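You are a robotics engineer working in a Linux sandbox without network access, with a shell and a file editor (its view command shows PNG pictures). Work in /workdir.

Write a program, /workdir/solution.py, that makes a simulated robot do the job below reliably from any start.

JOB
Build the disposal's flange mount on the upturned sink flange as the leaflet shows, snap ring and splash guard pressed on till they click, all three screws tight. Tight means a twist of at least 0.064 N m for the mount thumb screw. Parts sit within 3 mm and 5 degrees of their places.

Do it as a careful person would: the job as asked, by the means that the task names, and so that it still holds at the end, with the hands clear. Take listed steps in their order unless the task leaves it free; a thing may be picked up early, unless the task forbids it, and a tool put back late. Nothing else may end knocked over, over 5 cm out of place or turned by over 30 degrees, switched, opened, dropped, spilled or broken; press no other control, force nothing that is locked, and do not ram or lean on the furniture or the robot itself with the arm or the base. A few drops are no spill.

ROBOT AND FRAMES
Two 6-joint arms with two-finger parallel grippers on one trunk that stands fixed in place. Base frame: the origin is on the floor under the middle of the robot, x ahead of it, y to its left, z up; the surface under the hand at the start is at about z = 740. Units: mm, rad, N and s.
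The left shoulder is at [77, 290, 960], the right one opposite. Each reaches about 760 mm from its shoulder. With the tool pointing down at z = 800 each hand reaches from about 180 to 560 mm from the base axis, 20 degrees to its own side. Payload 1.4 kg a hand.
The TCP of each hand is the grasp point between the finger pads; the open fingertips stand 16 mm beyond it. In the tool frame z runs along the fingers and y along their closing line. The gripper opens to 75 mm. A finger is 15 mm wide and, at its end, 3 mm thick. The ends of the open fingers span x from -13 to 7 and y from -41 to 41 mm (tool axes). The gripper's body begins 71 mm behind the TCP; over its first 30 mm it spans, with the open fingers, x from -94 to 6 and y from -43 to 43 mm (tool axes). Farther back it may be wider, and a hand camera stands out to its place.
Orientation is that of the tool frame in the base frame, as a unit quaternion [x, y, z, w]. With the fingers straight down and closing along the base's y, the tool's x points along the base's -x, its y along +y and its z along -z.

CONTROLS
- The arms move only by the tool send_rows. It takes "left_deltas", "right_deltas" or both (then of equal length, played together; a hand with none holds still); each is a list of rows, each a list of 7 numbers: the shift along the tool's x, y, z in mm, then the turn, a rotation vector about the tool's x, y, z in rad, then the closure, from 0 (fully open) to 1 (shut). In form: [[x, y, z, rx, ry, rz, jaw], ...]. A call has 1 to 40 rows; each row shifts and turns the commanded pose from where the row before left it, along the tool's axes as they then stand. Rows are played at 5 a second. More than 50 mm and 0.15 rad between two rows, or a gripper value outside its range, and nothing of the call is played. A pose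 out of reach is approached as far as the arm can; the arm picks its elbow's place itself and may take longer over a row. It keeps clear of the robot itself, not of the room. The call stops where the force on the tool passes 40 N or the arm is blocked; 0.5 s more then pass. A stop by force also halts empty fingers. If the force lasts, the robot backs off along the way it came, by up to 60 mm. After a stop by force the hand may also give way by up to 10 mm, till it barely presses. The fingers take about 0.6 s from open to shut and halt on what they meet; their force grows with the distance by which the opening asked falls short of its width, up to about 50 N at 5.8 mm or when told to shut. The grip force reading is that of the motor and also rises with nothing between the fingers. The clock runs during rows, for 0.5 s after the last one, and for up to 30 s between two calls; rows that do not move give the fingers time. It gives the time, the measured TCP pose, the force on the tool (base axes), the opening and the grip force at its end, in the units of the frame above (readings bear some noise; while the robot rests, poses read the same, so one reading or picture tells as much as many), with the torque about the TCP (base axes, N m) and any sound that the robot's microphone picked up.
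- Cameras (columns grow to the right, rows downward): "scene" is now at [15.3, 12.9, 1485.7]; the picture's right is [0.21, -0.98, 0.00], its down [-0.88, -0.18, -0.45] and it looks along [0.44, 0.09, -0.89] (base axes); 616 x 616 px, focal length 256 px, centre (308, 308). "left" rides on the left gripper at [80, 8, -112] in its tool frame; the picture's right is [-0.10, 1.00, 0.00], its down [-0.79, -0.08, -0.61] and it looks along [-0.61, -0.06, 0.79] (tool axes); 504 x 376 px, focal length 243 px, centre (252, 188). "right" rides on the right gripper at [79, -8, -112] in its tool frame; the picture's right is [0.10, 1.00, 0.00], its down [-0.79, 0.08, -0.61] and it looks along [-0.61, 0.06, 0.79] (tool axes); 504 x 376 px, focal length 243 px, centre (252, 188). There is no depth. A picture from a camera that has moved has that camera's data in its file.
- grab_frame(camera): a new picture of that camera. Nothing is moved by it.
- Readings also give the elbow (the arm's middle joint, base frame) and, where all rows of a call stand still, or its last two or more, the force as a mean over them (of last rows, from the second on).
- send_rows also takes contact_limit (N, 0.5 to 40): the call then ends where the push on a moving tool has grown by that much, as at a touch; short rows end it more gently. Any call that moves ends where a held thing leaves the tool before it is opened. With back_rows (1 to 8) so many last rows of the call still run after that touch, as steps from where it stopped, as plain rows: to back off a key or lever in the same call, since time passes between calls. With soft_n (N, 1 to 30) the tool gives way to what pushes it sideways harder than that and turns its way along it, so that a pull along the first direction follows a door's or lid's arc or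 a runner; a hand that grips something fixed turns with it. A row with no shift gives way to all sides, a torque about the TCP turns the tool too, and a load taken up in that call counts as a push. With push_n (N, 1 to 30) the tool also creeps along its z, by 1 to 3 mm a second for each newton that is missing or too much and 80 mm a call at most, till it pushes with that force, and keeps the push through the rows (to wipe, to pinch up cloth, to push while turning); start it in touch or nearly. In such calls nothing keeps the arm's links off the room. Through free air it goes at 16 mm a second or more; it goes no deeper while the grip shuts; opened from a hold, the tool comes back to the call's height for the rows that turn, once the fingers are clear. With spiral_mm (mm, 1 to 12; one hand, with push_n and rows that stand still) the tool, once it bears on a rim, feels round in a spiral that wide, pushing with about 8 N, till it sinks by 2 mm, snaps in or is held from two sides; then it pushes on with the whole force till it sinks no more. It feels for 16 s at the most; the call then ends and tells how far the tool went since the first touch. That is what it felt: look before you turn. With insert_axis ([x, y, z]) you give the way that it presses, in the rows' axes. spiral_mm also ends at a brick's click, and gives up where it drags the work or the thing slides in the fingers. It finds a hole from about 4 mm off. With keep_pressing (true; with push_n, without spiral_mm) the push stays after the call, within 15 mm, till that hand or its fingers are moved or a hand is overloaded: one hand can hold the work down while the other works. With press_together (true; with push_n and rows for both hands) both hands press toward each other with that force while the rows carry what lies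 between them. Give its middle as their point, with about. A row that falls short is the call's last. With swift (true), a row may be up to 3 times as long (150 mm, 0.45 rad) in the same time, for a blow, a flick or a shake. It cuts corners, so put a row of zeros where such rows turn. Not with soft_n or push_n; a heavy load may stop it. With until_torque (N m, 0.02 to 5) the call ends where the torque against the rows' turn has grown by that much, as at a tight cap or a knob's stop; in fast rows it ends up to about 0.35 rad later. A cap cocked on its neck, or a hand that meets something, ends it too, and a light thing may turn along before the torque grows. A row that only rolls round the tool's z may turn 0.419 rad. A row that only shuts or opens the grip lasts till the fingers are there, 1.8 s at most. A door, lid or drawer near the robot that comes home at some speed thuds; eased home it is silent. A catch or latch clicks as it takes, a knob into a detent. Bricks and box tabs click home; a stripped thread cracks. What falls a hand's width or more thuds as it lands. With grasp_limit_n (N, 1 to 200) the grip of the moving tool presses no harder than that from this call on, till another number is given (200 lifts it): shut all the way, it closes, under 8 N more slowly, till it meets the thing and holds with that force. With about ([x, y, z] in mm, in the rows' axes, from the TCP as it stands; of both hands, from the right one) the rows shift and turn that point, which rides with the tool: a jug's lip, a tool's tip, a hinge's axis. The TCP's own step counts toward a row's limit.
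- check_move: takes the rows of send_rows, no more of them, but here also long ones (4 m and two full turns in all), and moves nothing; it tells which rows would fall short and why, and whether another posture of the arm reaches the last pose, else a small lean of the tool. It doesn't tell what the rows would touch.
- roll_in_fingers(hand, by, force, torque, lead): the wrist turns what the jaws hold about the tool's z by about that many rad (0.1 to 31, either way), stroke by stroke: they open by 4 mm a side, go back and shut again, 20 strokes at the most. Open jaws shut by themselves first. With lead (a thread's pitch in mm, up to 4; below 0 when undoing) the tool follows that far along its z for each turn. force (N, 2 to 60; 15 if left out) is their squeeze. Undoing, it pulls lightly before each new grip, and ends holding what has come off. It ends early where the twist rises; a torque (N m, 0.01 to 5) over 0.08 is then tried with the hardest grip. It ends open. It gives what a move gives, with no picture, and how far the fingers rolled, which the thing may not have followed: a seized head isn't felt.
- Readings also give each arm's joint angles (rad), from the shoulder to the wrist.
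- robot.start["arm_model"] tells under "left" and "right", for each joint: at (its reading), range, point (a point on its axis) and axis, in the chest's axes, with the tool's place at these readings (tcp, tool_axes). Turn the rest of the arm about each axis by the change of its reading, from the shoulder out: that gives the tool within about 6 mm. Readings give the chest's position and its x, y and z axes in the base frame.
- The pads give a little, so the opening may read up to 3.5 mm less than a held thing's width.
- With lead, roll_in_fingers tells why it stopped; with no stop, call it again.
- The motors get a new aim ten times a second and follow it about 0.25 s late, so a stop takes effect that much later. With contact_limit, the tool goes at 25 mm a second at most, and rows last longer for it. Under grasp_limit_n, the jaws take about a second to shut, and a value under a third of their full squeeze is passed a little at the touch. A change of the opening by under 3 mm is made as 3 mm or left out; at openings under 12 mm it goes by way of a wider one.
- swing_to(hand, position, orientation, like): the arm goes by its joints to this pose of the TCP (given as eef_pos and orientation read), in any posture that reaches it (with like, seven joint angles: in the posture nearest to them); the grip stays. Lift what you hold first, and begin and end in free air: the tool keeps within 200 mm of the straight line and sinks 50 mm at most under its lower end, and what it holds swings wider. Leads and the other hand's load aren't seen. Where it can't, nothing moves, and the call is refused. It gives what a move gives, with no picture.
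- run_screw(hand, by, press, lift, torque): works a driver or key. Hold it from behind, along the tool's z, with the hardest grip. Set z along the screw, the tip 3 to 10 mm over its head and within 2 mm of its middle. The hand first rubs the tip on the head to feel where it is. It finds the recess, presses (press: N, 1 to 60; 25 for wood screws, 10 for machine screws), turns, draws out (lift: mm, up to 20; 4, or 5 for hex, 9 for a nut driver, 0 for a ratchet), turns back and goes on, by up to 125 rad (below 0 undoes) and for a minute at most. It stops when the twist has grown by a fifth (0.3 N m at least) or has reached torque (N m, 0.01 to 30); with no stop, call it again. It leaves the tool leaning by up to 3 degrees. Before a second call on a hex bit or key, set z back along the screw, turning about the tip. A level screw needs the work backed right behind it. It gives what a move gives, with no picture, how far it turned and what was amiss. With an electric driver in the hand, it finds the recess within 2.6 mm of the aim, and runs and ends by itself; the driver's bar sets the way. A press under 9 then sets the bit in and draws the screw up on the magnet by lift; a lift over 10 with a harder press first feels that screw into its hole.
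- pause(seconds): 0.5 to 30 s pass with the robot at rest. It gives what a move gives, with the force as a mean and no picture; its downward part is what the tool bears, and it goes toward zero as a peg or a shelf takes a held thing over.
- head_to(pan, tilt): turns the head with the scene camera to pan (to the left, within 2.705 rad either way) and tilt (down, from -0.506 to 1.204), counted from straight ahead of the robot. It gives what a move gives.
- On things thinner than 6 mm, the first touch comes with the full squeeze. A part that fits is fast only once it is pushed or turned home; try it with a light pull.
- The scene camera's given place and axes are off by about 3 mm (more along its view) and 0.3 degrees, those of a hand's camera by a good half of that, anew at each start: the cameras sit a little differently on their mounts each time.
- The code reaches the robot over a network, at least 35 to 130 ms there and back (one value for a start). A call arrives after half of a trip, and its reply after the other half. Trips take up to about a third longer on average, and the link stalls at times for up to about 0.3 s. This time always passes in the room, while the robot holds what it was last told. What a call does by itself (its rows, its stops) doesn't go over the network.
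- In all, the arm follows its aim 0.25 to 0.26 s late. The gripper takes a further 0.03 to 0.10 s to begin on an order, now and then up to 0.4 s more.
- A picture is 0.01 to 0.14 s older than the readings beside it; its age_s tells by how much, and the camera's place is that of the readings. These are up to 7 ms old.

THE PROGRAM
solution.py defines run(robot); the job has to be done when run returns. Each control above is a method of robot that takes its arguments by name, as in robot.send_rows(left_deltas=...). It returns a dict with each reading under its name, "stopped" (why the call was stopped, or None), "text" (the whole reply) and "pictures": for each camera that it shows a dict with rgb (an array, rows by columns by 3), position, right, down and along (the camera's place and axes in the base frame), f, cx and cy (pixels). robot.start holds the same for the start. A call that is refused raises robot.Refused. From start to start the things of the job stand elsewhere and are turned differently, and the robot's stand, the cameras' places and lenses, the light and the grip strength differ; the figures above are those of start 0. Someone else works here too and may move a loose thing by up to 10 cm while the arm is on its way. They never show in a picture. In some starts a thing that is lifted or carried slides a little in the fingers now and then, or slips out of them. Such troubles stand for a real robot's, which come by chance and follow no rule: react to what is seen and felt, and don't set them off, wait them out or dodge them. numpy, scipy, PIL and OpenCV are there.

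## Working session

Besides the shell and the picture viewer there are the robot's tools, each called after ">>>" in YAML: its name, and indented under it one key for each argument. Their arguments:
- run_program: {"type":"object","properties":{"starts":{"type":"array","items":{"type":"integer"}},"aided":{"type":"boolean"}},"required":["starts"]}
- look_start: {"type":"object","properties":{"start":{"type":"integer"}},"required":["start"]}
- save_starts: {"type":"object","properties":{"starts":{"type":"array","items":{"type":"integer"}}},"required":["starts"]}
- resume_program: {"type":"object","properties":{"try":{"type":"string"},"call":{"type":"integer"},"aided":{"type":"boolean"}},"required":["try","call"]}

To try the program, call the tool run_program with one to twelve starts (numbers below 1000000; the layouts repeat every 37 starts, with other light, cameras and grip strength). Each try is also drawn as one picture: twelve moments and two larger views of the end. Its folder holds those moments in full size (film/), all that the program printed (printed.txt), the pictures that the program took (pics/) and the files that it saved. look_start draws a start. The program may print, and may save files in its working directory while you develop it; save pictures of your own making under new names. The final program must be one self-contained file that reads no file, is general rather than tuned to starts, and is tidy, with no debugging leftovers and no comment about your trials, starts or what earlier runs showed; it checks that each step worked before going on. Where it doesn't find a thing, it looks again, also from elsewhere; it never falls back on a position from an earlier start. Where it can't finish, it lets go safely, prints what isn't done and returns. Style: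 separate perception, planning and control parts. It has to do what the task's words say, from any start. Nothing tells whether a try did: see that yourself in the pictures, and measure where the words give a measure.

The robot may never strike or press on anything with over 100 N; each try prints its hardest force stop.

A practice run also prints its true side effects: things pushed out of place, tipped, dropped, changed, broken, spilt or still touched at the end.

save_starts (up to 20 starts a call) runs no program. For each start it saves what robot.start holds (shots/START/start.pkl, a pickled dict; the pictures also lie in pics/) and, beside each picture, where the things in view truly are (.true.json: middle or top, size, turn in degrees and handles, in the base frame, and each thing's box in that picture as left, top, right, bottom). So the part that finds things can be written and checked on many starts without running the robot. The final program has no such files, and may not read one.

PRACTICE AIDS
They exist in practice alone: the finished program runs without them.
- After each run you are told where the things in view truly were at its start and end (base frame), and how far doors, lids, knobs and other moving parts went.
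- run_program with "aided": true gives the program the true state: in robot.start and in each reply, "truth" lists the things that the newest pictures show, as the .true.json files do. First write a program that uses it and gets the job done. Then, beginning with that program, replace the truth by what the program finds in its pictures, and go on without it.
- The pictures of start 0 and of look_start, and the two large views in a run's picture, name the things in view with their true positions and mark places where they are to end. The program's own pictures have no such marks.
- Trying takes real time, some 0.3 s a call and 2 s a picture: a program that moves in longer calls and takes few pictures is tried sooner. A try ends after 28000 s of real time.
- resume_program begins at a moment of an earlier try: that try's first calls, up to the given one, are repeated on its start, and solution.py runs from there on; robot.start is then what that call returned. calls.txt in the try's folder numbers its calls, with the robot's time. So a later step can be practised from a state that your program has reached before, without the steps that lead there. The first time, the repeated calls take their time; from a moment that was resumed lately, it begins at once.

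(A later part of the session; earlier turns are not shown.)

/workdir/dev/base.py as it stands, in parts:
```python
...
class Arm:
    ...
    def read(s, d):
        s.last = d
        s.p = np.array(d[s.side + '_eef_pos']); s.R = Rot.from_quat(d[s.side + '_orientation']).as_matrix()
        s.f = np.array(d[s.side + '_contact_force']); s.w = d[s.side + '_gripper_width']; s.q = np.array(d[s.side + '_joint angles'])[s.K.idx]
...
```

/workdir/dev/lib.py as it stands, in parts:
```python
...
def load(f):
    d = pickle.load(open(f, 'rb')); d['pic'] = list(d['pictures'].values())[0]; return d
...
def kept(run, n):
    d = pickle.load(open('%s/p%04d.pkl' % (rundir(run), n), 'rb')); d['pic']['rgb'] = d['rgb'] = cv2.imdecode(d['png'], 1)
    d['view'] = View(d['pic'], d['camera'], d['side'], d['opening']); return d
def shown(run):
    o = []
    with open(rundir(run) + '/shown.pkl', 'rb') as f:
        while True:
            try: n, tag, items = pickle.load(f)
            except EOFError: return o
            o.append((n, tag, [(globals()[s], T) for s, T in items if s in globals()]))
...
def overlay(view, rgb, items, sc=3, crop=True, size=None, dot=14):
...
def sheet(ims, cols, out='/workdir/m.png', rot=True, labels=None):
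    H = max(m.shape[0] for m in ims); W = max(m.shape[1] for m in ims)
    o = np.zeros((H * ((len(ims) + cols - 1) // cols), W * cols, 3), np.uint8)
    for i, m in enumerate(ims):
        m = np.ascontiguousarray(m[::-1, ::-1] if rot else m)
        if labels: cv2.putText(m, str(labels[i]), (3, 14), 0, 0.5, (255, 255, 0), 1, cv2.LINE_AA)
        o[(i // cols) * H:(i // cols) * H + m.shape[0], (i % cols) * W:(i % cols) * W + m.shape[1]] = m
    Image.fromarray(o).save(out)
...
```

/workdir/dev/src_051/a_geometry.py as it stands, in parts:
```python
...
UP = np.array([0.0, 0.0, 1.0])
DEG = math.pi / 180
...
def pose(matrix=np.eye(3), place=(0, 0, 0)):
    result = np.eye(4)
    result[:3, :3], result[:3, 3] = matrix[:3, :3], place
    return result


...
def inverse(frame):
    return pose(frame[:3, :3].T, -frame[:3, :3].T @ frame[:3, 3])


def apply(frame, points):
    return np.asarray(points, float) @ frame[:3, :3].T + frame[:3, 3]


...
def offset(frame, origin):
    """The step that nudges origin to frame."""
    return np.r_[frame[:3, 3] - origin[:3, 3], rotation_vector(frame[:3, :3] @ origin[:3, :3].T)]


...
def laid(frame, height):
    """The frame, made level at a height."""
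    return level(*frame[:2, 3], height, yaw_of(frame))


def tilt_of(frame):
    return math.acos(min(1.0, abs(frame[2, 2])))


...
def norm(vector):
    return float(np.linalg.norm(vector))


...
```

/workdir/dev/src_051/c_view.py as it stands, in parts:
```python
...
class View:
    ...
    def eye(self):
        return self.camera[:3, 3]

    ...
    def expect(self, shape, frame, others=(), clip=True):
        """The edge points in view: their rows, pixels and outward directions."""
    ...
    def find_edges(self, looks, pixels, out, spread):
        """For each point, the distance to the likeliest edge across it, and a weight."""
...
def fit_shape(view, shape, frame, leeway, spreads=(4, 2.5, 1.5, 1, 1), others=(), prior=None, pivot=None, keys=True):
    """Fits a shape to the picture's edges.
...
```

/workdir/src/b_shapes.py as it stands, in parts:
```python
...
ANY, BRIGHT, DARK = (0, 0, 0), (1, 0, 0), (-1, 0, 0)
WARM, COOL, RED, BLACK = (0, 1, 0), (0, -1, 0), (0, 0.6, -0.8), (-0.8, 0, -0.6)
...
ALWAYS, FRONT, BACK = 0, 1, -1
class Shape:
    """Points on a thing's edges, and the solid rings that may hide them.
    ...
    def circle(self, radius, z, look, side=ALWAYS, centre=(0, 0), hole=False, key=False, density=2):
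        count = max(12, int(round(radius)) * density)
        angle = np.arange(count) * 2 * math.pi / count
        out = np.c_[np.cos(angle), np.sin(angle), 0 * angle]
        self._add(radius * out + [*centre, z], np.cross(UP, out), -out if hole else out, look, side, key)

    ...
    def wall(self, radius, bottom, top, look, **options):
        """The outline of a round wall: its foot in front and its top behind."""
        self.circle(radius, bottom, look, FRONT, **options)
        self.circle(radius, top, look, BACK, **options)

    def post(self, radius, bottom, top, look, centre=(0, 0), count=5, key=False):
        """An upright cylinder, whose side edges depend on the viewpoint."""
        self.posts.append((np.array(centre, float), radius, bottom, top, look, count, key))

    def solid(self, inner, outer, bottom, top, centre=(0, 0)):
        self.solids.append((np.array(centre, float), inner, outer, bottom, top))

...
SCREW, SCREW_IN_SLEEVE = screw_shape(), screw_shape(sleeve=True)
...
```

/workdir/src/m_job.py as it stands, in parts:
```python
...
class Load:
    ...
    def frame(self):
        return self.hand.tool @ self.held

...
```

```bash
cd /workdir && free -g | head -2 && cat > dev/t24.py <<'EOF'
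"""screw model tuning: last refit -> held views up to the first hover"""
exec(open('/workdir/dev/lib.py').read())
cases=pickle.load(open('dev/screws.pkl','rb')); groups={}
for c in cases: groups.setdefault((c['run'],c['k']),[]).append(c)
DATA=[]; SH={}
for (run,k),g in groups.items():
    if run[:3]=='047' or (run=='050_start21'): continue
    S=SH.setdefault(run,None) or shown(run); SH[run]=S
    r=[(n,i[0][1]) for n,t,i in S if t=='refit' and n<g[0]['n'] and i[0][0] is SCREW_IN_SLEEVE]
    hov=[j for j,c in enumerate(g) if c['ring'] is not None and c['true'] is not None]
    if len(hov)<2 or not r: continue
    g=g[:hov[1]+1]
    def ld(n):
        d=kept(run,n); return dict(view=d['view'],tool=d['tool'],truth=d['truth'])
    DATA.append(dict(run=run,refit=ld(r[-1][0]),frame=r[-1][1],held=[(c,ld(c['n'])) for c in g]))
print(len(DATA))
P0=dict(rt=9.55,zt=50.6,rf=9.6,zf=41.6,rp=9.7,rs=2.85,rc=5,zc=17,rl=2.9,rtip=2.7,ztip=0,look=ANY,kd=2,sl=7.3,slt=15,sway=0.02,pitch=0.04,zs=6)
def model(p,sleeve):
    s=Shape(proof=0.69)
    s.circle(p['rt'],p['zt'],ANY,density=2 if sleeve else 6); s.circle(p['rf'],p['zf'],ANY,FRONT); s.post(p['rp'],42,50.5,ANY,(0,0),3); s.post(p['rs'],17,42,ANY,(0,0),7)
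    if 'zc2' in p: s.wall(p['rc'],p['zc2'],p['zc'],ANY,density=p['kd']*2)
    else:
        for _ in range(p['kd']//2): s.circle(p['rc'],p['zc'],ANY)
    s.solid(-1,9.7,42,50.5); s.solid(-1,2.8,0,50.5); s.solid(-1,5,p['zc']-2,p['zc'])
    if sleeve: s.post(p['sl'],-3,p['slt'],BLACK); s.wall(p['sl'],-3,p['slt'],BLACK)
    else: s.post(p['rl'],0,15,ANY,count=6); s.circle(p['rtip'],p['ztip'],p['look'],FRONT)
    return s
def trial(verbose=False,**kw):
    p=P0|kw; A,B=model(p,True),model(p,False); out=[]; rf=[]
    for g in DATA:
        d=g['refit']; fr=g['frame']
        fit=fit_shape(d['view'],A,fr,[4,4,p['zs'],p['sway'],p['sway'],.001],prior=laid(fr,fr[2,3]) if p.get('lay',1) else fr)
        x=d['tool'][:3,0]*[1,1,0]; x/=norm(x); rf.append([fit.frame[:3,2]@x/DEG,fit.frame[2,3]-747.5,fit.support])
        gripped=held=inverse(d['tool'])@fit.frame
        for c,d in g['held']:
            pivot=pose(d['tool'],apply(d['tool']@held,(0,0,46)))
            fit=fit_shape(d['view'],B,d['tool']@held,[0.3,1.5,1,0.03,p['pitch'],0.001],(4,2.5,1.5,1,1),[],d['tool']@gripped,pivot); held=inverse(d['tool'])@fit.frame
        rel=inverse(c['board'])@fit.frame; e=apply(rel,(0,0,25.5))-c['true']; R=(inverse(c['board'])@d['tool'])[:3,:3]; x=R[:,0]*[1,1,0]; x/=norm(x)
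        out.append([e@x,e@np.cross(UP,x),e[2],tilt_of(rel)/DEG-c['tilt'],fit.support,offset(held,gripped)[4]/DEG])
        if verbose: print(g['run'],c['n'],np.round(out[-1],1),np.round(rf[-1],1),c['tilt'])
    o=np.array(out); rf=np.array(rf)
    print(kw,'\n    refit',rf.mean(0),rf.std(0)[:2],'| held',o.mean(0),o.std(0),flush=True)
if __name__=='__main__': exec(sys.argv[1])
EOF
time python3 dev/t24.py "
trial(); trial(look=BRIGHT); trial(look=BRIGHT,kd=4); trial(look=BRIGHT,kd=4,sway=0.002); trial(look=BRIGHT,kd=4,sway=0.002,pitch=0.01)
b=dict(look=BRIGHT,kd=4)
for k,dv in dict(rt=.2,zt=.3,rf=.2,zf=.3,rp=.2,rs=.15,rc=.2,zc=.5,rl=-.2,ztip=.5,sl=.2,slt=.5).items(): trial(**b,**{k:P0[k]+dv})
"
```

```text
               total        used        free      shared  buff/cache   available
Mem:               3           0           3           0           0           3
120
{} 
    refit [1.28 0.48 0.86] [0.34 1.04] | held [ 1.39  0.07  0.3  -0.78  0.78  0.06] [0.68 0.52 1.   1.01 0.08 0.89]
{'look': (1, 0, 0)} 
    refit [1.28 0.48 0.86] [0.34 1.04] | held [ 1.3   0.07  0.3  -0.9   0.76 -0.18] [0.67 0.52 0.98 0.96 0.08 0.83]
{'look': (1, 0, 0), 'kd': 4} 
    refit [1.37 0.54 0.86] [0.33 1.07] | held [ 1.32  0.08  0.34 -0.9   0.75 -0.11] [0.69 0.53 0.98 0.97 0.07 0.85]
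{'look': (1, 0, 0), 'kd': 4, 'sway': 0.002} 
    refit [ 0.03 -0.9   0.77] [0.01 1.1 ] | held [ 0.08 -0.05 -1.21 -0.44  0.74 -0.78] [0.75 0.51 1.09 1.19 0.09 0.94]
{'look': (1, 0, 0), 'kd': 4, 'sway': 0.002, 'pitch': 0.01} 
    refit [ 0.03 -0.9   0.77] [0.01 1.1 ] | held [ 0.22 -0.06 -1.2  -0.15  0.72 -0.33] [0.75 0.55 1.02 0.9  0.1  0.25]
{'look': (1, 0, 0), 'kd': 4, 'rt': 9.75} 
    refit [ 1.05 -0.25  0.86] [0.32 1.02] | held [ 0.78  0.04 -0.47 -0.76  0.74 -0.09] [0.7  0.52 0.96 0.93 0.07 0.85]
{'look': (1, 0, 0), 'kd': 4, 'zt': 50.9} 
    refit [1.45 0.06 0.85] [0.32 1.13] | held [ 1.03  0.05 -0.19 -0.91  0.75 -0.13] [0.72 0.53 1.02 1.   0.07 0.84]
{'look': (1, 0, 0), 'kd': 4, 'rf': 9.799999999999999} 
    refit [1.25 0.33 0.86] [0.33 1.06] | held [ 1.13  0.06  0.11 -0.87  0.75 -0.14] [0.69 0.53 0.99 0.95 0.07 0.84]
{'look': (1, 0, 0), 'kd': 4, 'zf': 41.9} 
    refit [1.43 0.65 0.86] [0.34 1.07] | held [ 1.43  0.09  0.47 -0.92  0.74 -0.1 ] [0.7  0.53 0.99 1.01 0.08 0.86]
{'look': (1, 0, 0), 'kd': 4, 'rp': 9.899999999999999} 
    refit [1.32 0.36 0.86] [0.33 1.07] | held [ 1.19  0.07  0.18 -0.88  0.75 -0.12] [0.69 0.53 0.99 0.97 0.08 0.85]
{'look': (1, 0, 0), 'kd': 4, 'rs': 3.0} 
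    refit [1.36 0.52 0.86] [0.33 1.07] | held [ 1.3   0.07  0.32 -0.9   0.75 -0.12] [0.69 0.52 0.98 0.97 0.07 0.85]
{'look': (1, 0, 0), 'kd': 4, 'rc': 5.2} 
    refit [1.28 0.28 0.86] [0.34 1.02] | held [ 1.16  0.06  0.09 -0.87  0.76 -0.1 ] [0.7  0.51 0.98 0.93 0.07 0.91]
{'look': (1, 0, 0), 'kd': 4, 'zc': 17.5} 
    refit [1.23 0.6  0.87] [0.34 1.03] | held [ 1.45  0.1   0.44 -0.87  0.76 -0.17] [0.67 0.52 0.96 0.99 0.07 0.87]
{'look': (1, 0, 0), 'kd': 4, 'rl': 2.6999999999999997} 
    refit [1.37 0.54 0.86] [0.33 1.07] | held [ 1.32  0.07  0.35 -0.9   0.74 -0.12] [0.69 0.52 0.98 0.95 0.08 0.85]
{'look': (1, 0, 0), 'kd': 4, 'ztip': 0.5} 
    refit [1.37 0.54 0.86] [0.33 1.07] | held [ 1.42  0.08  0.34 -0.8   0.75  0.13] [0.7  0.53 0.97 0.89 0.07 0.87]
{'look': (1, 0, 0), 'kd': 4, 'sl': 7.5} 
    refit [1.37 0.05 0.85] [0.33 1.02] | held [ 0.99  0.04 -0.09 -0.85  0.75 -0.02] [0.69 0.54 0.97 0.97 0.08 0.85]
{'look': (1, 0, 0), 'kd': 4, 'slt': 15.5} 
    refit [1.29 0.41 0.86] [0.33 1.04] | held [ 1.25  0.07  0.24 -0.89  0.75 -0.17] [0.7  0.53 0.97 0.96 0.08 0.86]
real	2m38.589s
user	2m33.857s
sys	0m4.160s
```

```bash
cd /workdir && cat > /tmp/b.py <<'EOF'
def resid(p,sleeve=True):
    A=model(p,sleeve); G={}; sup=[]; zz=[]
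    for g in DATA:
        d=g['refit']; fr=g['frame']; v=d['view']
        fit=fit_shape(v,A,laid(fr,fr[2,3]),[4,4,6,.002,.002,.001]); sup.append(fit.support); zz.append(fit.frame[2,3]-747.5)
        rows,px,out=v.expect(A,fit.frame); dist,st=v.find_edges(rows[:,9:12],px,out,1.0); eye=apply(inverse(fit.frame),v.eye)
        for r,di,s in zip(rows,dist,st):
            e=eye[:2]/norm(eye[:2]); c=r[6:8]@e; kind='post' if abs(r[5])>.9 else 'front' if c>.7 else 'back' if c<-.7 else 'side'
            G.setdefault((kind,round(np.hypot(r[0],r[1]),2),round(r[2],1) if kind!='post' else 0),[]).append((di,s))
    print('support',np.mean(sup),'z',np.mean(zz),np.std(zz))
    for k,v in sorted(G.items(),key=lambda kv:(-kv[0][2],kv[0][0])):
        v=np.array(v); ok=v[:,1]>.3; print('  ',k,'n %.1f'%(len(v)/len(DATA)),'found %.2f'%ok.mean(),'median %.2f'%np.median(v[ok,0]),'q',np.percentile(v[ok,0],[25,75]))
resid(P0)
ims=[]
for g in DATA[::20]:
    v=g['refit']['view']; fr=g['frame']; A=model(P0,True); fit=fit_shape(v,A,laid(fr,fr[2,3]),[4,4,6,.002,.002,.001])
    S=SH[g['run']]; n=[n for n,t,i in S if t=='refit' and np.allclose(i[0][1],fr)][0]
    ims.append(overlay(v,kept(g['run'],n)['rgb'],[(A,fit.frame)],8,True,700,dot=24))
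sheet(ims,3)
EOF
python3 dev/t24.py "exec(open('/tmp/b.py').read())"
```

```text
120
support 0.7645482333312908 z -0.9660297505637648 1.1896730823471693
   ('back', np.float64(9.55), np.float64(50.6)) n 5.0 found 0.97 median 0.04 q [-0.07  0.2 ]
   ('front', np.float64(9.55), np.float64(50.6)) n 5.0 found 1.00 median 0.81 q [0.56 1.05]
   ('side', np.float64(9.55), np.float64(50.6)) n 9.9 found 1.00 median 0.37 q [-0.01  0.81]
   ('front', np.float64(9.6), np.float64(41.6)) n 5.0 found 0.92 median 0.56 q [0.28 0.88]
   ('side', np.float64(9.6), np.float64(41.6)) n 4.1 found 0.97 median 0.45 q [0.2  0.73]
   ('back', np.float64(5.0), np.float64(17.0)) n 1.0 found 1.00 median 0.55 q [0.31 0.79]
   ('front', np.float64(5.0), np.float64(17.0)) n 3.0 found 1.00 median -0.11 q [-0.42  0.08]
   ('side', np.float64(5.0), np.float64(17.0)) n 6.0 found 1.00 median 0.24 q [-0.02  0.5 ]
   ('back', np.float64(7.3), np.float64(15.0)) n 2.0 found 0.99 median 0.69 q [0.47 0.95]
   ('side', np.float64(7.3), np.float64(15.0)) n 3.2 found 1.00 median 0.20 q [0.06 0.36]
   ('post', np.float64(9.7), 0) n 5.9 found 1.00 median 0.22 q [-0.18  0.51]
   ('post', np.float64(2.85), 0) n 7.4 found 1.00 median 0.08 q [-0.28  0.53]
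   ('post', np.float64(7.3), 0) n 10.0 found 1.00 median -0.05 q [-0.16  0.08]
   ('front', np.float64(7.3), np.float64(-3.0)) n 4.0 found 1.00 median -0.22 q [-0.4  -0.12]
   ('side', np.float64(7.3), np.float64(-3.0)) n 2.8 found 1.00 median -0.12 q [-0.26 -0.02]
```

View /workdir/m.png

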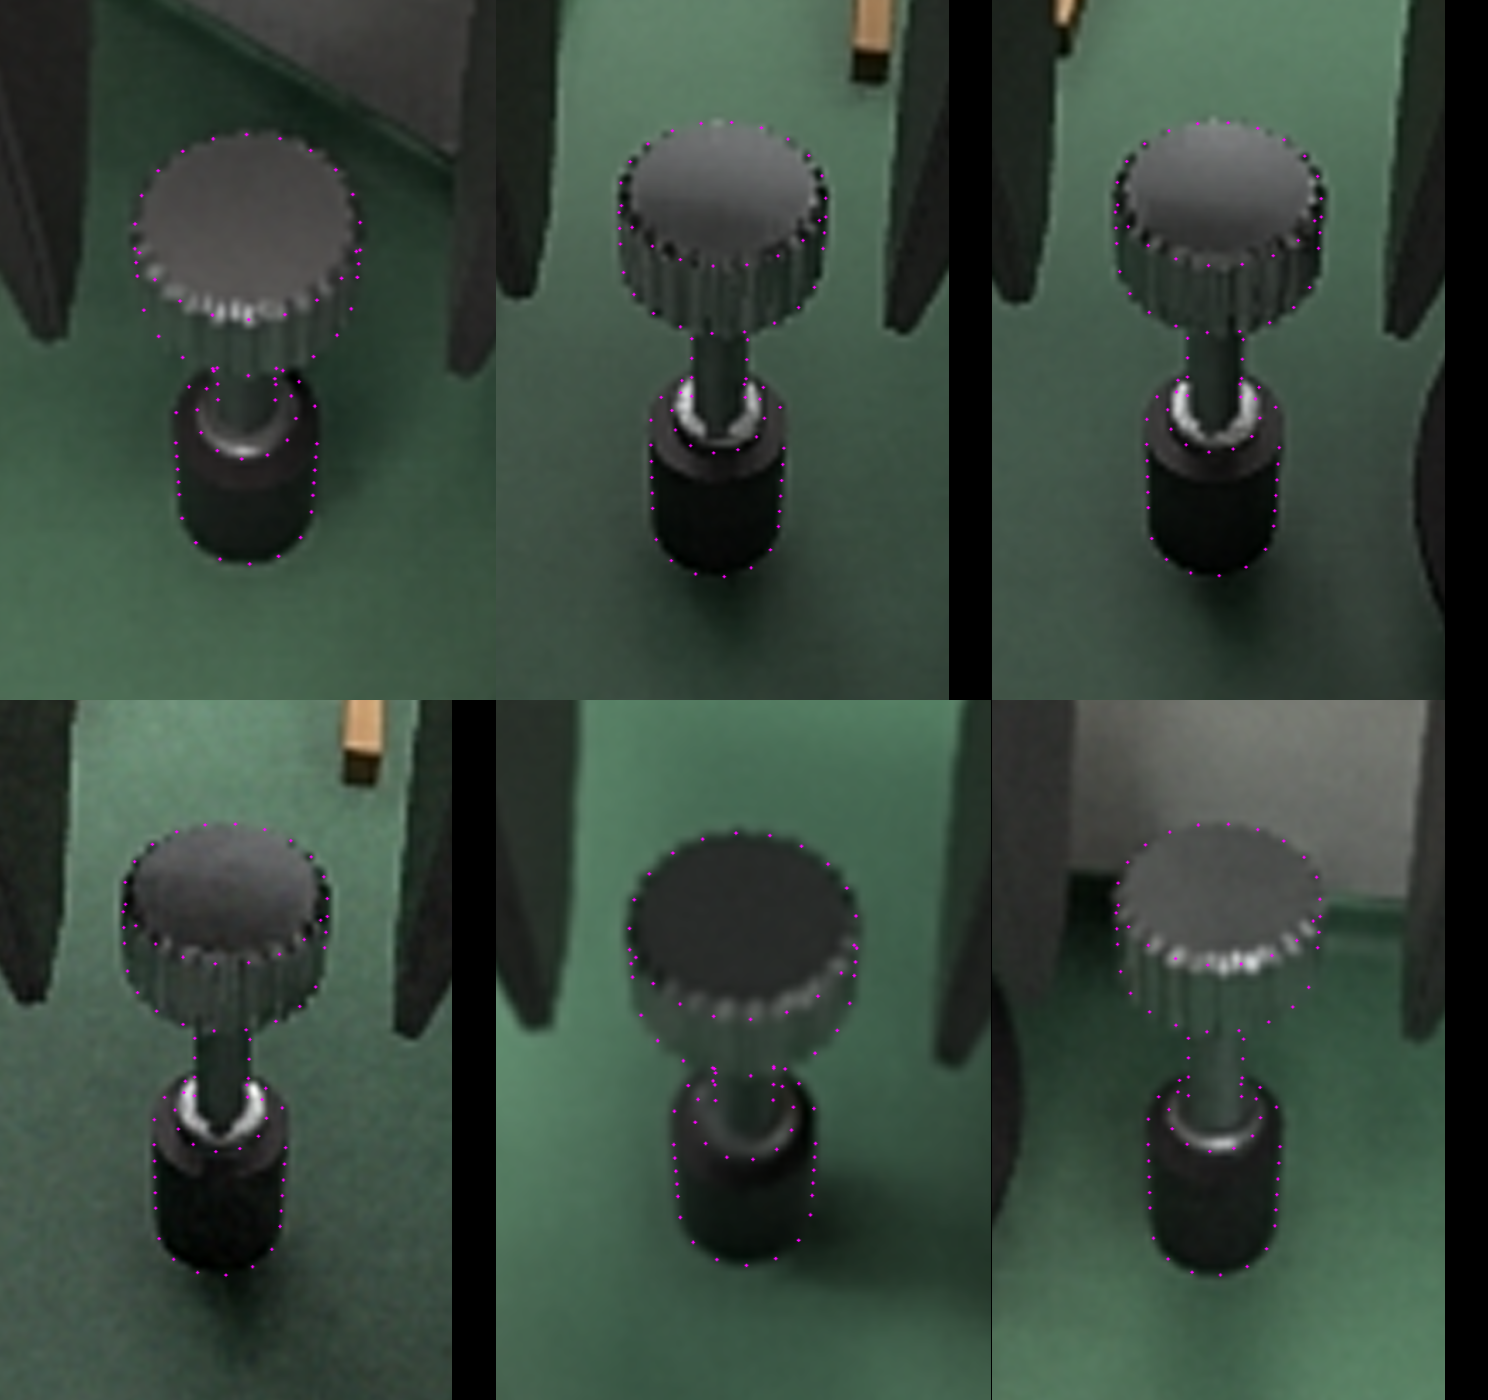

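```bash
cd /workdir && sed -i "s/s.post(p\['sl'\],-3,p\['slt'\],BLACK); s.wall(p\['sl'\],-3,p\['slt'\],BLACK)/s.post(p['sl'],p['slb'],p['slt'],BLACK); s.wall(p['sl'],p['slb'],p['slt'],BLACK)/; s/sl=7.3,slt=15,/sl=7.3,slt=15,slb=-3,/" dev/t24.py && cat > /tmp/c.py <<'EOF'
def ev(p):
    A=model(p,True); o=[]
    for g in DATA[::2]:
        d=g['refit']; fr=g['frame']; fit=fit_shape(d['view'],A,laid(fr,fr[2,3]),[4,4,6,.02,.02,.001],(2,1.5,1,1))
        x=d['tool'][:3,0]*[1,1,0]; x/=norm(x); o.append([fit.support,fit.frame[:3,2]@x/DEG,fit.frame[2,3]-747.5])
    o=np.array(o); m=o.mean(0); return m[0]-0.05*m[1]**2-0.03*(m[2]-0.1)**2,m,o.std(0)
p=P0|dict(rt=9.85,zt=50.2,rf=9.85,rp=9.85,slt=16,slb=-2.6); best=ev(p); print(best)
for it in range(4):
    for k,dv in dict(rt=.1,zt=.2,rf=.1,zf=.2,rp=.1,rs=.1,rc=.1,zc=.3,sl=.1,slt=.3,slb=.3).items():
        for s in (1,-1):
            moved=False
            while True:
                q=p|{k:round(p[k]+s*dv,2)}; e=ev(q)
                if e[0]>best[0]+0.0005: p,best,moved=q,e,True
                else: break
            if moved: break
    print(it,best,p,flush=True)
trial(**p)
EOF
timeout 570 python3 dev/t24.py "exec(open('/tmp/c.py').read())"
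```

```text
120
(np.float64(0.8483622099828289), array([ 0.86,  0.25, -0.56]), array([0.03, 0.33, 0.88]))
0 (np.float64(0.8691956994046889), array([0.87, 0.16, 0.28]), array([0.03, 0.33, 0.85])) {'rt': 9.75, 'zt': 50.0, 'rf': 9.95, 'zf': 41.4, 'rp': 9.85, 'rs': 2.85, 'rc': 5, 'zc': 17.6, 'rl': 2.9, 'rtip': 2.7, 'ztip': 0, 'look': (0, 0, 0), 'kd': 2, 'sl': 7.2, 'slt': 16, 'slb': -2.6, 'sway': 0.02, 'pitch': 0.04, 'zs': 6}
1 (np.float64(0.8746125551359533), array([ 0.87, -0.02,  0.13]), array([0.03, 0.32, 0.87])) {'rt': 9.85, 'zt': 50.0, 'rf': 9.85, 'zf': 41.4, 'rp': 9.75, 'rs': 2.85, 'rc': 5.1, 'zc': 17.6, 'rl': 2.9, 'rtip': 2.7, 'ztip': 0, 'look': (0, 0, 0), 'kd': 2, 'sl': 7.2, 'slt': 16, 'slb': -2.3, 'sway': 0.02, 'pitch': 0.04, 'zs': 6}
2 (np.float64(0.8746125551359533), array([ 0.87, -0.02,  0.13]), array([0.03, 0.32, 0.87])) {'rt': 9.85, 'zt': 50.0, 'rf': 9.85, 'zf': 41.4, 'rp': 9.75, 'rs': 2.85, 'rc': 5.1, 'zc': 17.6, 'rl': 2.9, 'rtip': 2.7, 'ztip': 0, 'look': (0, 0, 0), 'kd': 2, 'sl': 7.2, 'slt': 16, 'slb': -2.3, 'sway': 0.02, 'pitch': 0.04, 'zs': 6}
3 (np.float64(0.8746125551359533), array([ 0.87, -0.02,  0.13]), array([0.03, 0.32, 0.87])) {'rt': 9.85, 'zt': 50.0, 'rf': 9.85, 'zf': 41.4, 'rp': 9.75, 'rs': 2.85, 'rc': 5.1, 'zc': 17.6, 'rl': 2.9, 'rtip': 2.7, 'ztip': 0, 'look': (0, 0, 0), 'kd': 2, 'sl': 7.2, 'slt': 16, 'slb': -2.3, 'sway': 0.02, 'pitch': 0.04, 'zs': 6}
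{'rt': 9.85, 'zt': 50.0, 'rf': 9.85, 'zf': 41.4, 'rp': 9.75, 'rs': 2.85, 'rc': 5.1, 'zc': 17.6, 'rl': 2.9, 'rtip': 2.7, 'ztip': 0, 'look': (0, 0, 0), 'kd': 2, 'sl': 7.2, 'slt': 16, 'slb': -2.3, 'sway': 0.02, 'pitch': 0.04, 'zs': 6} 
    refit [-0.01  0.12  0.87] [0.32 0.84] | held [ 1.13  0.08 -0.01 -0.01  0.76 -0.14] [0.75 0.51 0.96 1.21 0.07 1.06]
```

```bash
cd /workdir && ls && wc -l src/*.py && cat final.sh && cat mk.sh
```

```text
__pycache__
dev
final.sh
m.png
m1.png
m2.png
mk.sh
pics
runs
shots
solution.py
src
start0
    91 src/a_geometry.py
   241 src/b_shapes.py
   167 src/c_view.py
   205 src/d_find.py
   161 src/e_bench.py
   154 src/g_arm.py
   344 src/h_plan.py
   210 src/k_hand.py
   333 src/m_job.py
   381 src/n_steps.py
  2287 total
#!/bin/sh
# final build: no development lines
cd /workdir; cat src/[a-y]_*.py | grep -v '# dev$' | sed 's/^\( *\)# final: /\1/' > ${1:-solution.py}
python3 -m py_compile ${1:-solution.py} && echo built final
#!/bin/sh
# mk.sh [STOP [RESUME]] : development build
cd /workdir; cat src/[a-y]_*.py dev/devtools.py > solution.py
echo "STOP = ${1:-99}; RESUME = '${2}'" >> solution.py
[ -n "$3" ] && cat "$3" >> solution.py
python3 -m py_compile solution.py && echo built
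```

```bash
cd /workdir && cat src/b_shapes.py && cat dev/t24.py
```

```text
# ======================================================================
# Perception: what the things look like
# ======================================================================

# How an edge differs from its outside, in brightness, warmth and greenness.
ANY, BRIGHT, DARK = (0, 0, 0), (1, 0, 0), (-1, 0, 0)
WARM, COOL, RED, BLACK = (0, 1, 0), (0, -1, 0), (0, 0.6, -0.8), (-0.8, 0, -0.6)
# An edge counts always, where its wall faces the camera, or where it faces away.
ALWAYS, FRONT, BACK = 0, 1, -1


class Shape:
    """Points on a thing's edges, and the solid rings that may hide them.

    Key edges belong to the marks that tell how the thing is turned; folds counts the turns that look alike.
    A picture shows the thing if it bears out more than the share of its edges that is given as proof.
    """

    def __init__(self, folds=0, proof=0.55):
        self.rows, self.posts, self.solids, self.tabs = np.zeros((0, 14)), [], [], []
        self.folds, self.proof, self.mark, self.skin = folds, proof, None, None

    def _add(self, points, tangents, normals, look, side, key):
        tail = np.tile([*look, side, key], (len(points), 1))
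        self.rows = np.vstack([self.rows, np.hstack([points, tangents, normals, tail])])

    def circle(self, radius, z, look, side=ALWAYS, centre=(0, 0), hole=False, key=False, density=2):
        count = max(12, int(round(radius)) * density)
        angle = np.arange(count) * 2 * math.pi / count
        out = np.c_[np.cos(angle), np.sin(angle), 0 * angle]
        self._add(radius * out + [*centre, z], np.cross(UP, out), -out if hole else out, look, side, key)

    def line(self, start, end, normal, look, side=ALWAYS, count=5, key=False):
        start, end = np.array(start, float), np.array(end, float)
        share = (np.arange(count)[:, None] + 1) / (count + 1)
        ones = np.ones((count, 1))
        self._add(start + share * (end - start), ones * (end - start) / norm(end - start),
                  ones * normal, look, side, key)

    def square(self, half, z, look, side, count=20):
        for out in (-1, 1):
            self.line((out * half, -half, z), (out * half, half, z), (out, 0, 0), look, side, count)
            self.line((-half, out * half, z), (half, out * half, z), (0, out, 0), look, side, count)

    def wall(self, radius, bottom, top, look, **options):
        """The outline of a round wall: its foot in front and its top behind."""
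        self.circle(radius, bottom, look, FRONT, **options)
        self.circle(radius, top, look, BACK, **options)

    def post(self, radius, bottom, top, look, centre=(0, 0), count=5, key=False):
        """An upright cylinder, whose side edges depend on the viewpoint."""
        self.posts.append((np.array(centre, float), radius, bottom, top, look, count, key))

    def solid(self, inner, outer, bottom, top, centre=(0, 0)):
        self.solids.append((np.array(centre, float), inner, outer, bottom, top))

    def colour(self, radius, z, low, high):
        """A circle on the thing's face, and the bounds of the brightness, warmth and greenness there."""
        angle = np.arange(36) * 10 * DEG
        self.skin = np.c_[radius * np.cos(angle), radius * np.sin(angle), z + 0 * angle], low, high

    def hides(self, points, eye, slack=0.3, count=None):
        hidden, ray = np.zeros(len(points), bool), eye - points
        rise = np.where(np.abs(ray[:, 2]) < 1e-6, 1e-6, ray[:, 2])
        for centre, inner, outer, bottom, top in self.solids[:count]:
            a, b = (bottom + slack - points[:, 2]) / rise, (top - slack - points[:, 2]) / rise
            enter, leave = np.maximum(np.minimum(a, b), 0), np.minimum(np.maximum(a, b), 1)
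            start, run = points[:, :2] - centre, ray[:, :2]
            closest = np.clip(-(start * run).sum(1) / ((run * run).sum(1) + 1e-9), enter, leave)
            near, first, last = (np.hypot(*(start + run * t[:, None]).T) for t in (closest, enter, leave))
            hidden |= (leave > enter) & (near < outer - slack) & (np.maximum(first, last) > inner + slack)
        return hidden

    def gap(self, points):
        """The least distance of these points from the thing."""
        least = math.inf
        for centre, inner, outer, bottom, top in self.solids + self.tabs:
            radius, z = np.hypot(*(points[:, :2] - centre).T), points[:, 2]
            least = min(least, np.hypot(radius - radius.clip(inner, outer), z - z.clip(bottom, top)).min())
        return least

    def edges(self, eye):
        """The rows of the edge points that can be seen from eye."""
        sides = Shape()
        for centre, radius, bottom, top, look, count, key in self.posts:
            towards = eye[:2] - centre
            if norm(towards) > 3 * radius:
                for sign in (-1, 1):
                    angle = math.atan2(towards[1], towards[0]) + sign * math.acos(radius / norm(towards))
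                    out = np.array([math.cos(angle), math.sin(angle)])
                    foot = centre + radius * out
                    sides.line((*foot, bottom), (*foot, top), (*out, 0), look, count=count, key=key)
        rows = np.vstack([self.rows, sides.rows])
        facing = ((eye - rows[:, :3]) * rows[:, 6:9]).sum(1)
        return rows[(rows[:, 12] * facing >= 0) & ~self.hides(rows[:, :3], eye)]


NECK_RADIUS, NECK_BORE, NECK_TOP = 42.0, 38.75, 74.0
LUG_RING, LUG_TOP = 56.7, 16.0
LUG_ANGLES = np.array([90, 210, 330]) * DEG
SCREW_LENGTH, HEAD_FOOT, SEATED_SCREW = 50.5, 42.0, 41.5
GREY = (0.42, -0.1, -0.04), (1.0, 0.13, 0.09)


def board_shape():
    shape = Shape(folds=4)
    shape.square(100, 30, WARM, BACK)
    shape.square(99.9, -0.4, WARM, FRONT, count=10)
    shape.square(82.1, 32.4, COOL, BACK)
    shape.square(81.85, 31.2, COOL, FRONT)
    shape.circle(NECK_BORE, NECK_TOP - 0.8, BRIGHT, hole=True, key=True)
    shape.solid(NECK_BORE, NECK_RADIUS, 30, NECK_TOP - 0.8)
    shape.solid(-1, 100, 0, 30)
    return shape


def tabbed_ring_shape(ring, tab, look, mark_look, colours):
    """A flat ring with an upright tab on its x axis."""
    (inner, outer, thickness), (tab_inner, tab_outer, half_width, height) = ring, tab
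    shape, middle = Shape(folds=1), (tab_inner + tab_outer) / 2
    shape.wall(outer, 0, thickness, look)
    shape.wall(inner, 0, thickness, look, hole=True)
    shape.solid(inner, outer, 0, thickness)
    section = [(middle, z) for z in np.arange(4, height - 0.5, 1.0)]
    for sign in (-1, 1):
        y, out = sign * half_width, (0, sign, 0)
        shape.line((middle, y, thickness), (middle, y, height), out, look, count=4, key=True)
        if tab_inner > outer:
            shape.line((outer, y, 0), (tab_outer, y, 0), out, look, FRONT, key=True)
            shape.line((outer, y, thickness), (tab_inner, y, thickness), out, look, BACK, key=True)
            section += [(r, 1.5) for r in np.linspace(outer + 3, middle, 5)]
    shape.line((tab_outer, -half_width, height), (tab_outer, half_width, height), (1, 0, 0), look, BACK, key=True)
    shape.line((tab_inner, -half_width, height), (tab_inner, half_width, height), (-1, 0, 0), look, BACK, key=True)
    shape.tabs.append((np.array([middle, 0]), -1, half_width, 0, height))
    shape.mark = np.array(section), 0.0, half_width / middle, mark_look
    shape.colour((inner + outer) / 2, thickness, *colours)
    return shape


def backup_ring_shape():
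    shape = Shape()
    shape.circle(68.4, 12.3, ANY)
    shape.circle(64.8, 12.3, ANY, FRONT, hole=True)
    shape.circle(64.8, 2.5, ANY, FRONT, hole=True)
    shape.wall(43.15, 1.1, 2.4, ANY, hole=True)
    shape.solid(43.15, 68.4, 0, 2.4)
    shape.solid(64.8, 68.4, 0, 12.3)
    shape.colour(50, 2.5, *GREY)
    return shape


def add_screw(shape, centre, tip, key=False, density=2):
    """Adds a screw's head, shank and collar to a shape."""
    collar, foot, top = tip + 17, tip + HEAD_FOOT, tip + SCREW_LENGTH
    shape.circle(9.55, top + 0.1, ANY, centre=centre, key=key, density=density)
    shape.circle(9.6, foot - 0.4, ANY, FRONT, centre, key=key)
    shape.post(9.7, foot, top, ANY, centre, 3, key)
    shape.post(2.85, collar, foot, ANY, centre, 7, key)
    shape.circle(5, collar, ANY, centre=centre, key=key)
    shape.solid(-1, 9.7, foot, top, centre)
    shape.solid(-1, 2.8, tip, top, centre)
    shape.solid(-1, 5, collar - 2, collar, centre)


def mounting_ring_shape(screws=()):
    """The ring with any screws in it, each given by its lug's angle and its tip's height over the underside."""
    shape, top = Shape(folds=3), LUG_TOP - 0.7
    centres = LUG_RING * np.c_[np.cos(LUG_ANGLES), np.sin(LUG_ANGLES)]
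    shape.wall(50.3, 0.3, top, WARM)
    shape.circle(50.4, top + 0.2, BRIGHT, FRONT)
    shape.wall(42.6, 1, top, WARM, hole=True)
    shape.circle(42.5, top - 0.8, BRIGHT, FRONT, hole=True)
    shape.solid(42.6, 50.3, 0, top)
    for centre in centres:
        shape.wall(6.8, 0.5, top, WARM, centre=centre, key=True)
        shape.circle(6.85, top, BRIGHT, FRONT, centre, key=True)
        shape.wall(3.35, top - 1.1, top - 0.1, BRIGHT, centre=centre, hole=True, key=True)
        shape.post(6.7, 0, top, WARM, centre, count=3, key=True)
        shape.solid(4.2, 6.8, 0, top, centre)
    places = shape.rows[:, :2]
    off_wall = np.linalg.norm(places, axis=1) > 51.1
    off_lugs = np.linalg.norm(places[:, None] - centres, axis=2).min(1) > 7.5
    shape.rows = shape.rows[np.where(shape.rows[:, 13] > 0, off_wall, off_lugs)]
    for lug, tip in screws:
        add_screw(shape, LUG_RING * np.array([math.cos(lug), math.sin(lug)]), tip, key=True)
    section = [(r, z) for r in (53, 55, 58, 60) for z in (top, 10, 5)]
    shape.mark = np.array(section), LUG_ANGLES[0], 6 / LUG_RING, WARM
    shape.colour(46.5, top, (0.4, 0.07, 0.025), (1.0, 0.4, 0.15))
    return shape


def guard_shape():
    shape = Shape(folds=8)
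    shape.wall(42.5, 8, 11.2, BLACK)
    shape.circle(38.2, 21, BLACK, BACK)
    shape.circle(38.2, 21, BRIGHT, FRONT)
    shape.circle(33, 21, BRIGHT, FRONT, hole=True)
    shape.circle(33, 3.5, DARK, FRONT, hole=True)
    shape.wall(5.4, 0, 3.5, ANY, hole=True)
    shape.solid(33, 38.2, 0, 21)
    shape.solid(33, 42.5, 8, 11.2)
    shape.solid(5.4, 33, 0, 3.5)
    shape.colour(20, 3.5, (0.15, -0.1, -0.07), (0.54, 0.14, 0.04))
    return shape


def screw_shape(sleeve=False):
    shape = Shape(proof=0.69)
    add_screw(shape, (0, 0), 0, density=2 if sleeve else 6)
    if sleeve:
        shape.post(7.3, -3, 15, BLACK)
        shape.wall(7.3, -3, 15, BLACK)
    else:
        shape.post(2.9, 0, 15, ANY, count=6)
        shape.circle(2.7, 0, ANY, FRONT)
    shape.colour(5, SCREW_LENGTH, *GREY)
    return shape


BOARD, BACKUP_RING, MOUNTING_RING, GUARD = board_shape(), backup_ring_shape(), mounting_ring_shape(), guard_shape()
GASKET = tabbed_ring_shape((42.9, 60.0, 2.4), (72.6, 75.8, 8.1, 16), WARM, RED,
                           ((0.45, 0.17, -0.2), (1.0, 0.5, -0.05)))
SNAP_RING = tabbed_ring_shape((42.55, 46.8, 2.8), (45, 48.3, 7.2, 14.5), BLACK, BLACK,
                              ((0.15, -0.13, -0.07), (0.85, 0.12, 0.12)))
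SCREW, SCREW_IN_SLEEVE = screw_shape(), screw_shape(sleeve=True)
TABLE_TOP = Shape()
TABLE_TOP.solid(-1, 9000, 0, TABLE - 2)


def finger_shape(opening):
    shape = Shape()
    for sign in (-1, 1):
        def at(x, y, z):
            return x, sign * (opening / 2 + y), z
        shape.line(at(6.6, 2.08, 14), at(6.4, 6.21, -8), (0, sign, 0), DARK, count=12)
        shape.line(at(6.6, 7.34, -14), at(6.6, 20.35, -45), (0, sign, 0), DARK, count=12)
        shape.line(at(-16.3, -0.28, 0), at(-44, 1.67, -30), (0, -sign, 0), DARK, count=12)
        shape.line(at(4.6, 0.3, 16.4), at(4.6, 2.2, 16.4), (0.8, 0, 0.6), DARK, count=3)
    return shape
"""screw model tuning: last refit -> held views up to the first hover"""
exec(open('/workdir/dev/lib.py').read())
cases=pickle.load(open('dev/screws.pkl','rb')); groups={}
for c in cases: groups.setdefault((c['run'],c['k']),[]).append(c)
DATA=[]; SH={}
for (run,k),g in groups.items():
    if run[:3]=='047' or (run=='050_start21'): continue
    S=SH.setdefault(run,None) or shown(run); SH[run]=S
    r=[(n,i[0][1]) for n,t,i in S if t=='refit' and n<g[0]['n'] and i[0][0] is SCREW_IN_SLEEVE]
    hov=[j for j,c in enumerate(g) if c['ring'] is not None and c['true'] is not None]
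    if len(hov)<2 or not r: continue
    g=g[:hov[1]+1]
    def ld(n):
        d=kept(run,n); return dict(view=d['view'],tool=d['tool'],truth=d['truth'])
    DATA.append(dict(run=run,refit=ld(r[-1][0]),frame=r[-1][1],held=[(c,ld(c['n'])) for c in g]))
print(len(DATA))
P0=dict(rt=9.55,zt=50.6,rf=9.6,zf=41.6,rp=9.7,rs=2.85,rc=5,zc=17,rl=2.9,rtip=2.7,ztip=0,look=ANY,kd=2,sl=7.3,slt=15,slb=-3,sway=0.02,pitch=0.04,zs=6)
def model(p,sleeve):
    s=Shape(proof=0.69)
    s.circle(p['rt'],p['zt'],ANY,density=2 if sleeve else 6); s.circle(p['rf'],p['zf'],ANY,FRONT); s.post(p['rp'],42,50.5,ANY,(0,0),3); s.post(p['rs'],17,42,ANY,(0,0),7)
    if 'zc2' in p: s.wall(p['rc'],p['zc2'],p['zc'],ANY,density=p['kd']*2)
    else:
        for _ in range(p['kd']//2): s.circle(p['rc'],p['zc'],ANY)
    s.solid(-1,9.7,42,50.5); s.solid(-1,2.8,0,50.5); s.solid(-1,5,p['zc']-2,p['zc'])
    if sleeve: s.post(p['sl'],p['slb'],p['slt'],BLACK); s.wall(p['sl'],p['slb'],p['slt'],BLACK)
    else: s.post(p['rl'],0,15,ANY,count=6); s.circle(p['rtip'],p['ztip'],p['look'],FRONT)
    return s
def trial(verbose=False,**kw):
    p=P0|kw; A,B=model(p,True),model(p,False); out=[]; rf=[]
    for g in DATA:
        d=g['refit']; fr=g['frame']
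        fit=fit_shape(d['view'],A,fr,[4,4,p['zs'],p['sway'],p['sway'],.001],prior=laid(fr,fr[2,3]) if p.get('lay',1) else fr)
        x=d['tool'][:3,0]*[1,1,0]; x/=norm(x); rf.append([fit.frame[:3,2]@x/DEG,fit.frame[2,3]-747.5,fit.support])
        gripped=held=inverse(d['tool'])@fit.frame
        for c,d in g['held']:
            pivot=pose(d['tool'],apply(d['tool']@held,(0,0,46)))
            fit=fit_shape(d['view'],B,d['tool']@held,[0.3,1.5,1,0.03,p['pitch'],0.001],(4,2.5,1.5,1,1),[],d['tool']@gripped,pivot); held=inverse(d['tool'])@fit.frame
        rel=inverse(c['board'])@fit.frame; e=apply(rel,(0,0,25.5))-c['true']; R=(inverse(c['board'])@d['tool'])[:3,:3]; x=R[:,0]*[1,1,0]; x/=norm(x)
        out.append([e@x,e@np.cross(UP,x),e[2],tilt_of(rel)/DEG-c['tilt'],fit.support,offset(held,gripped)[4]/DEG])
        if verbose: print(g['run'],c['n'],np.round(out[-1],1),np.round(rf[-1],1),c['tilt'])
    o=np.array(out); rf=np.array(rf)
    print(kw,'\n    refit',rf.mean(0),rf.std(0)[:2],'| held',o.mean(0),o.std(0),flush=True)
if __name__=='__main__': exec(sys.argv[1])
```

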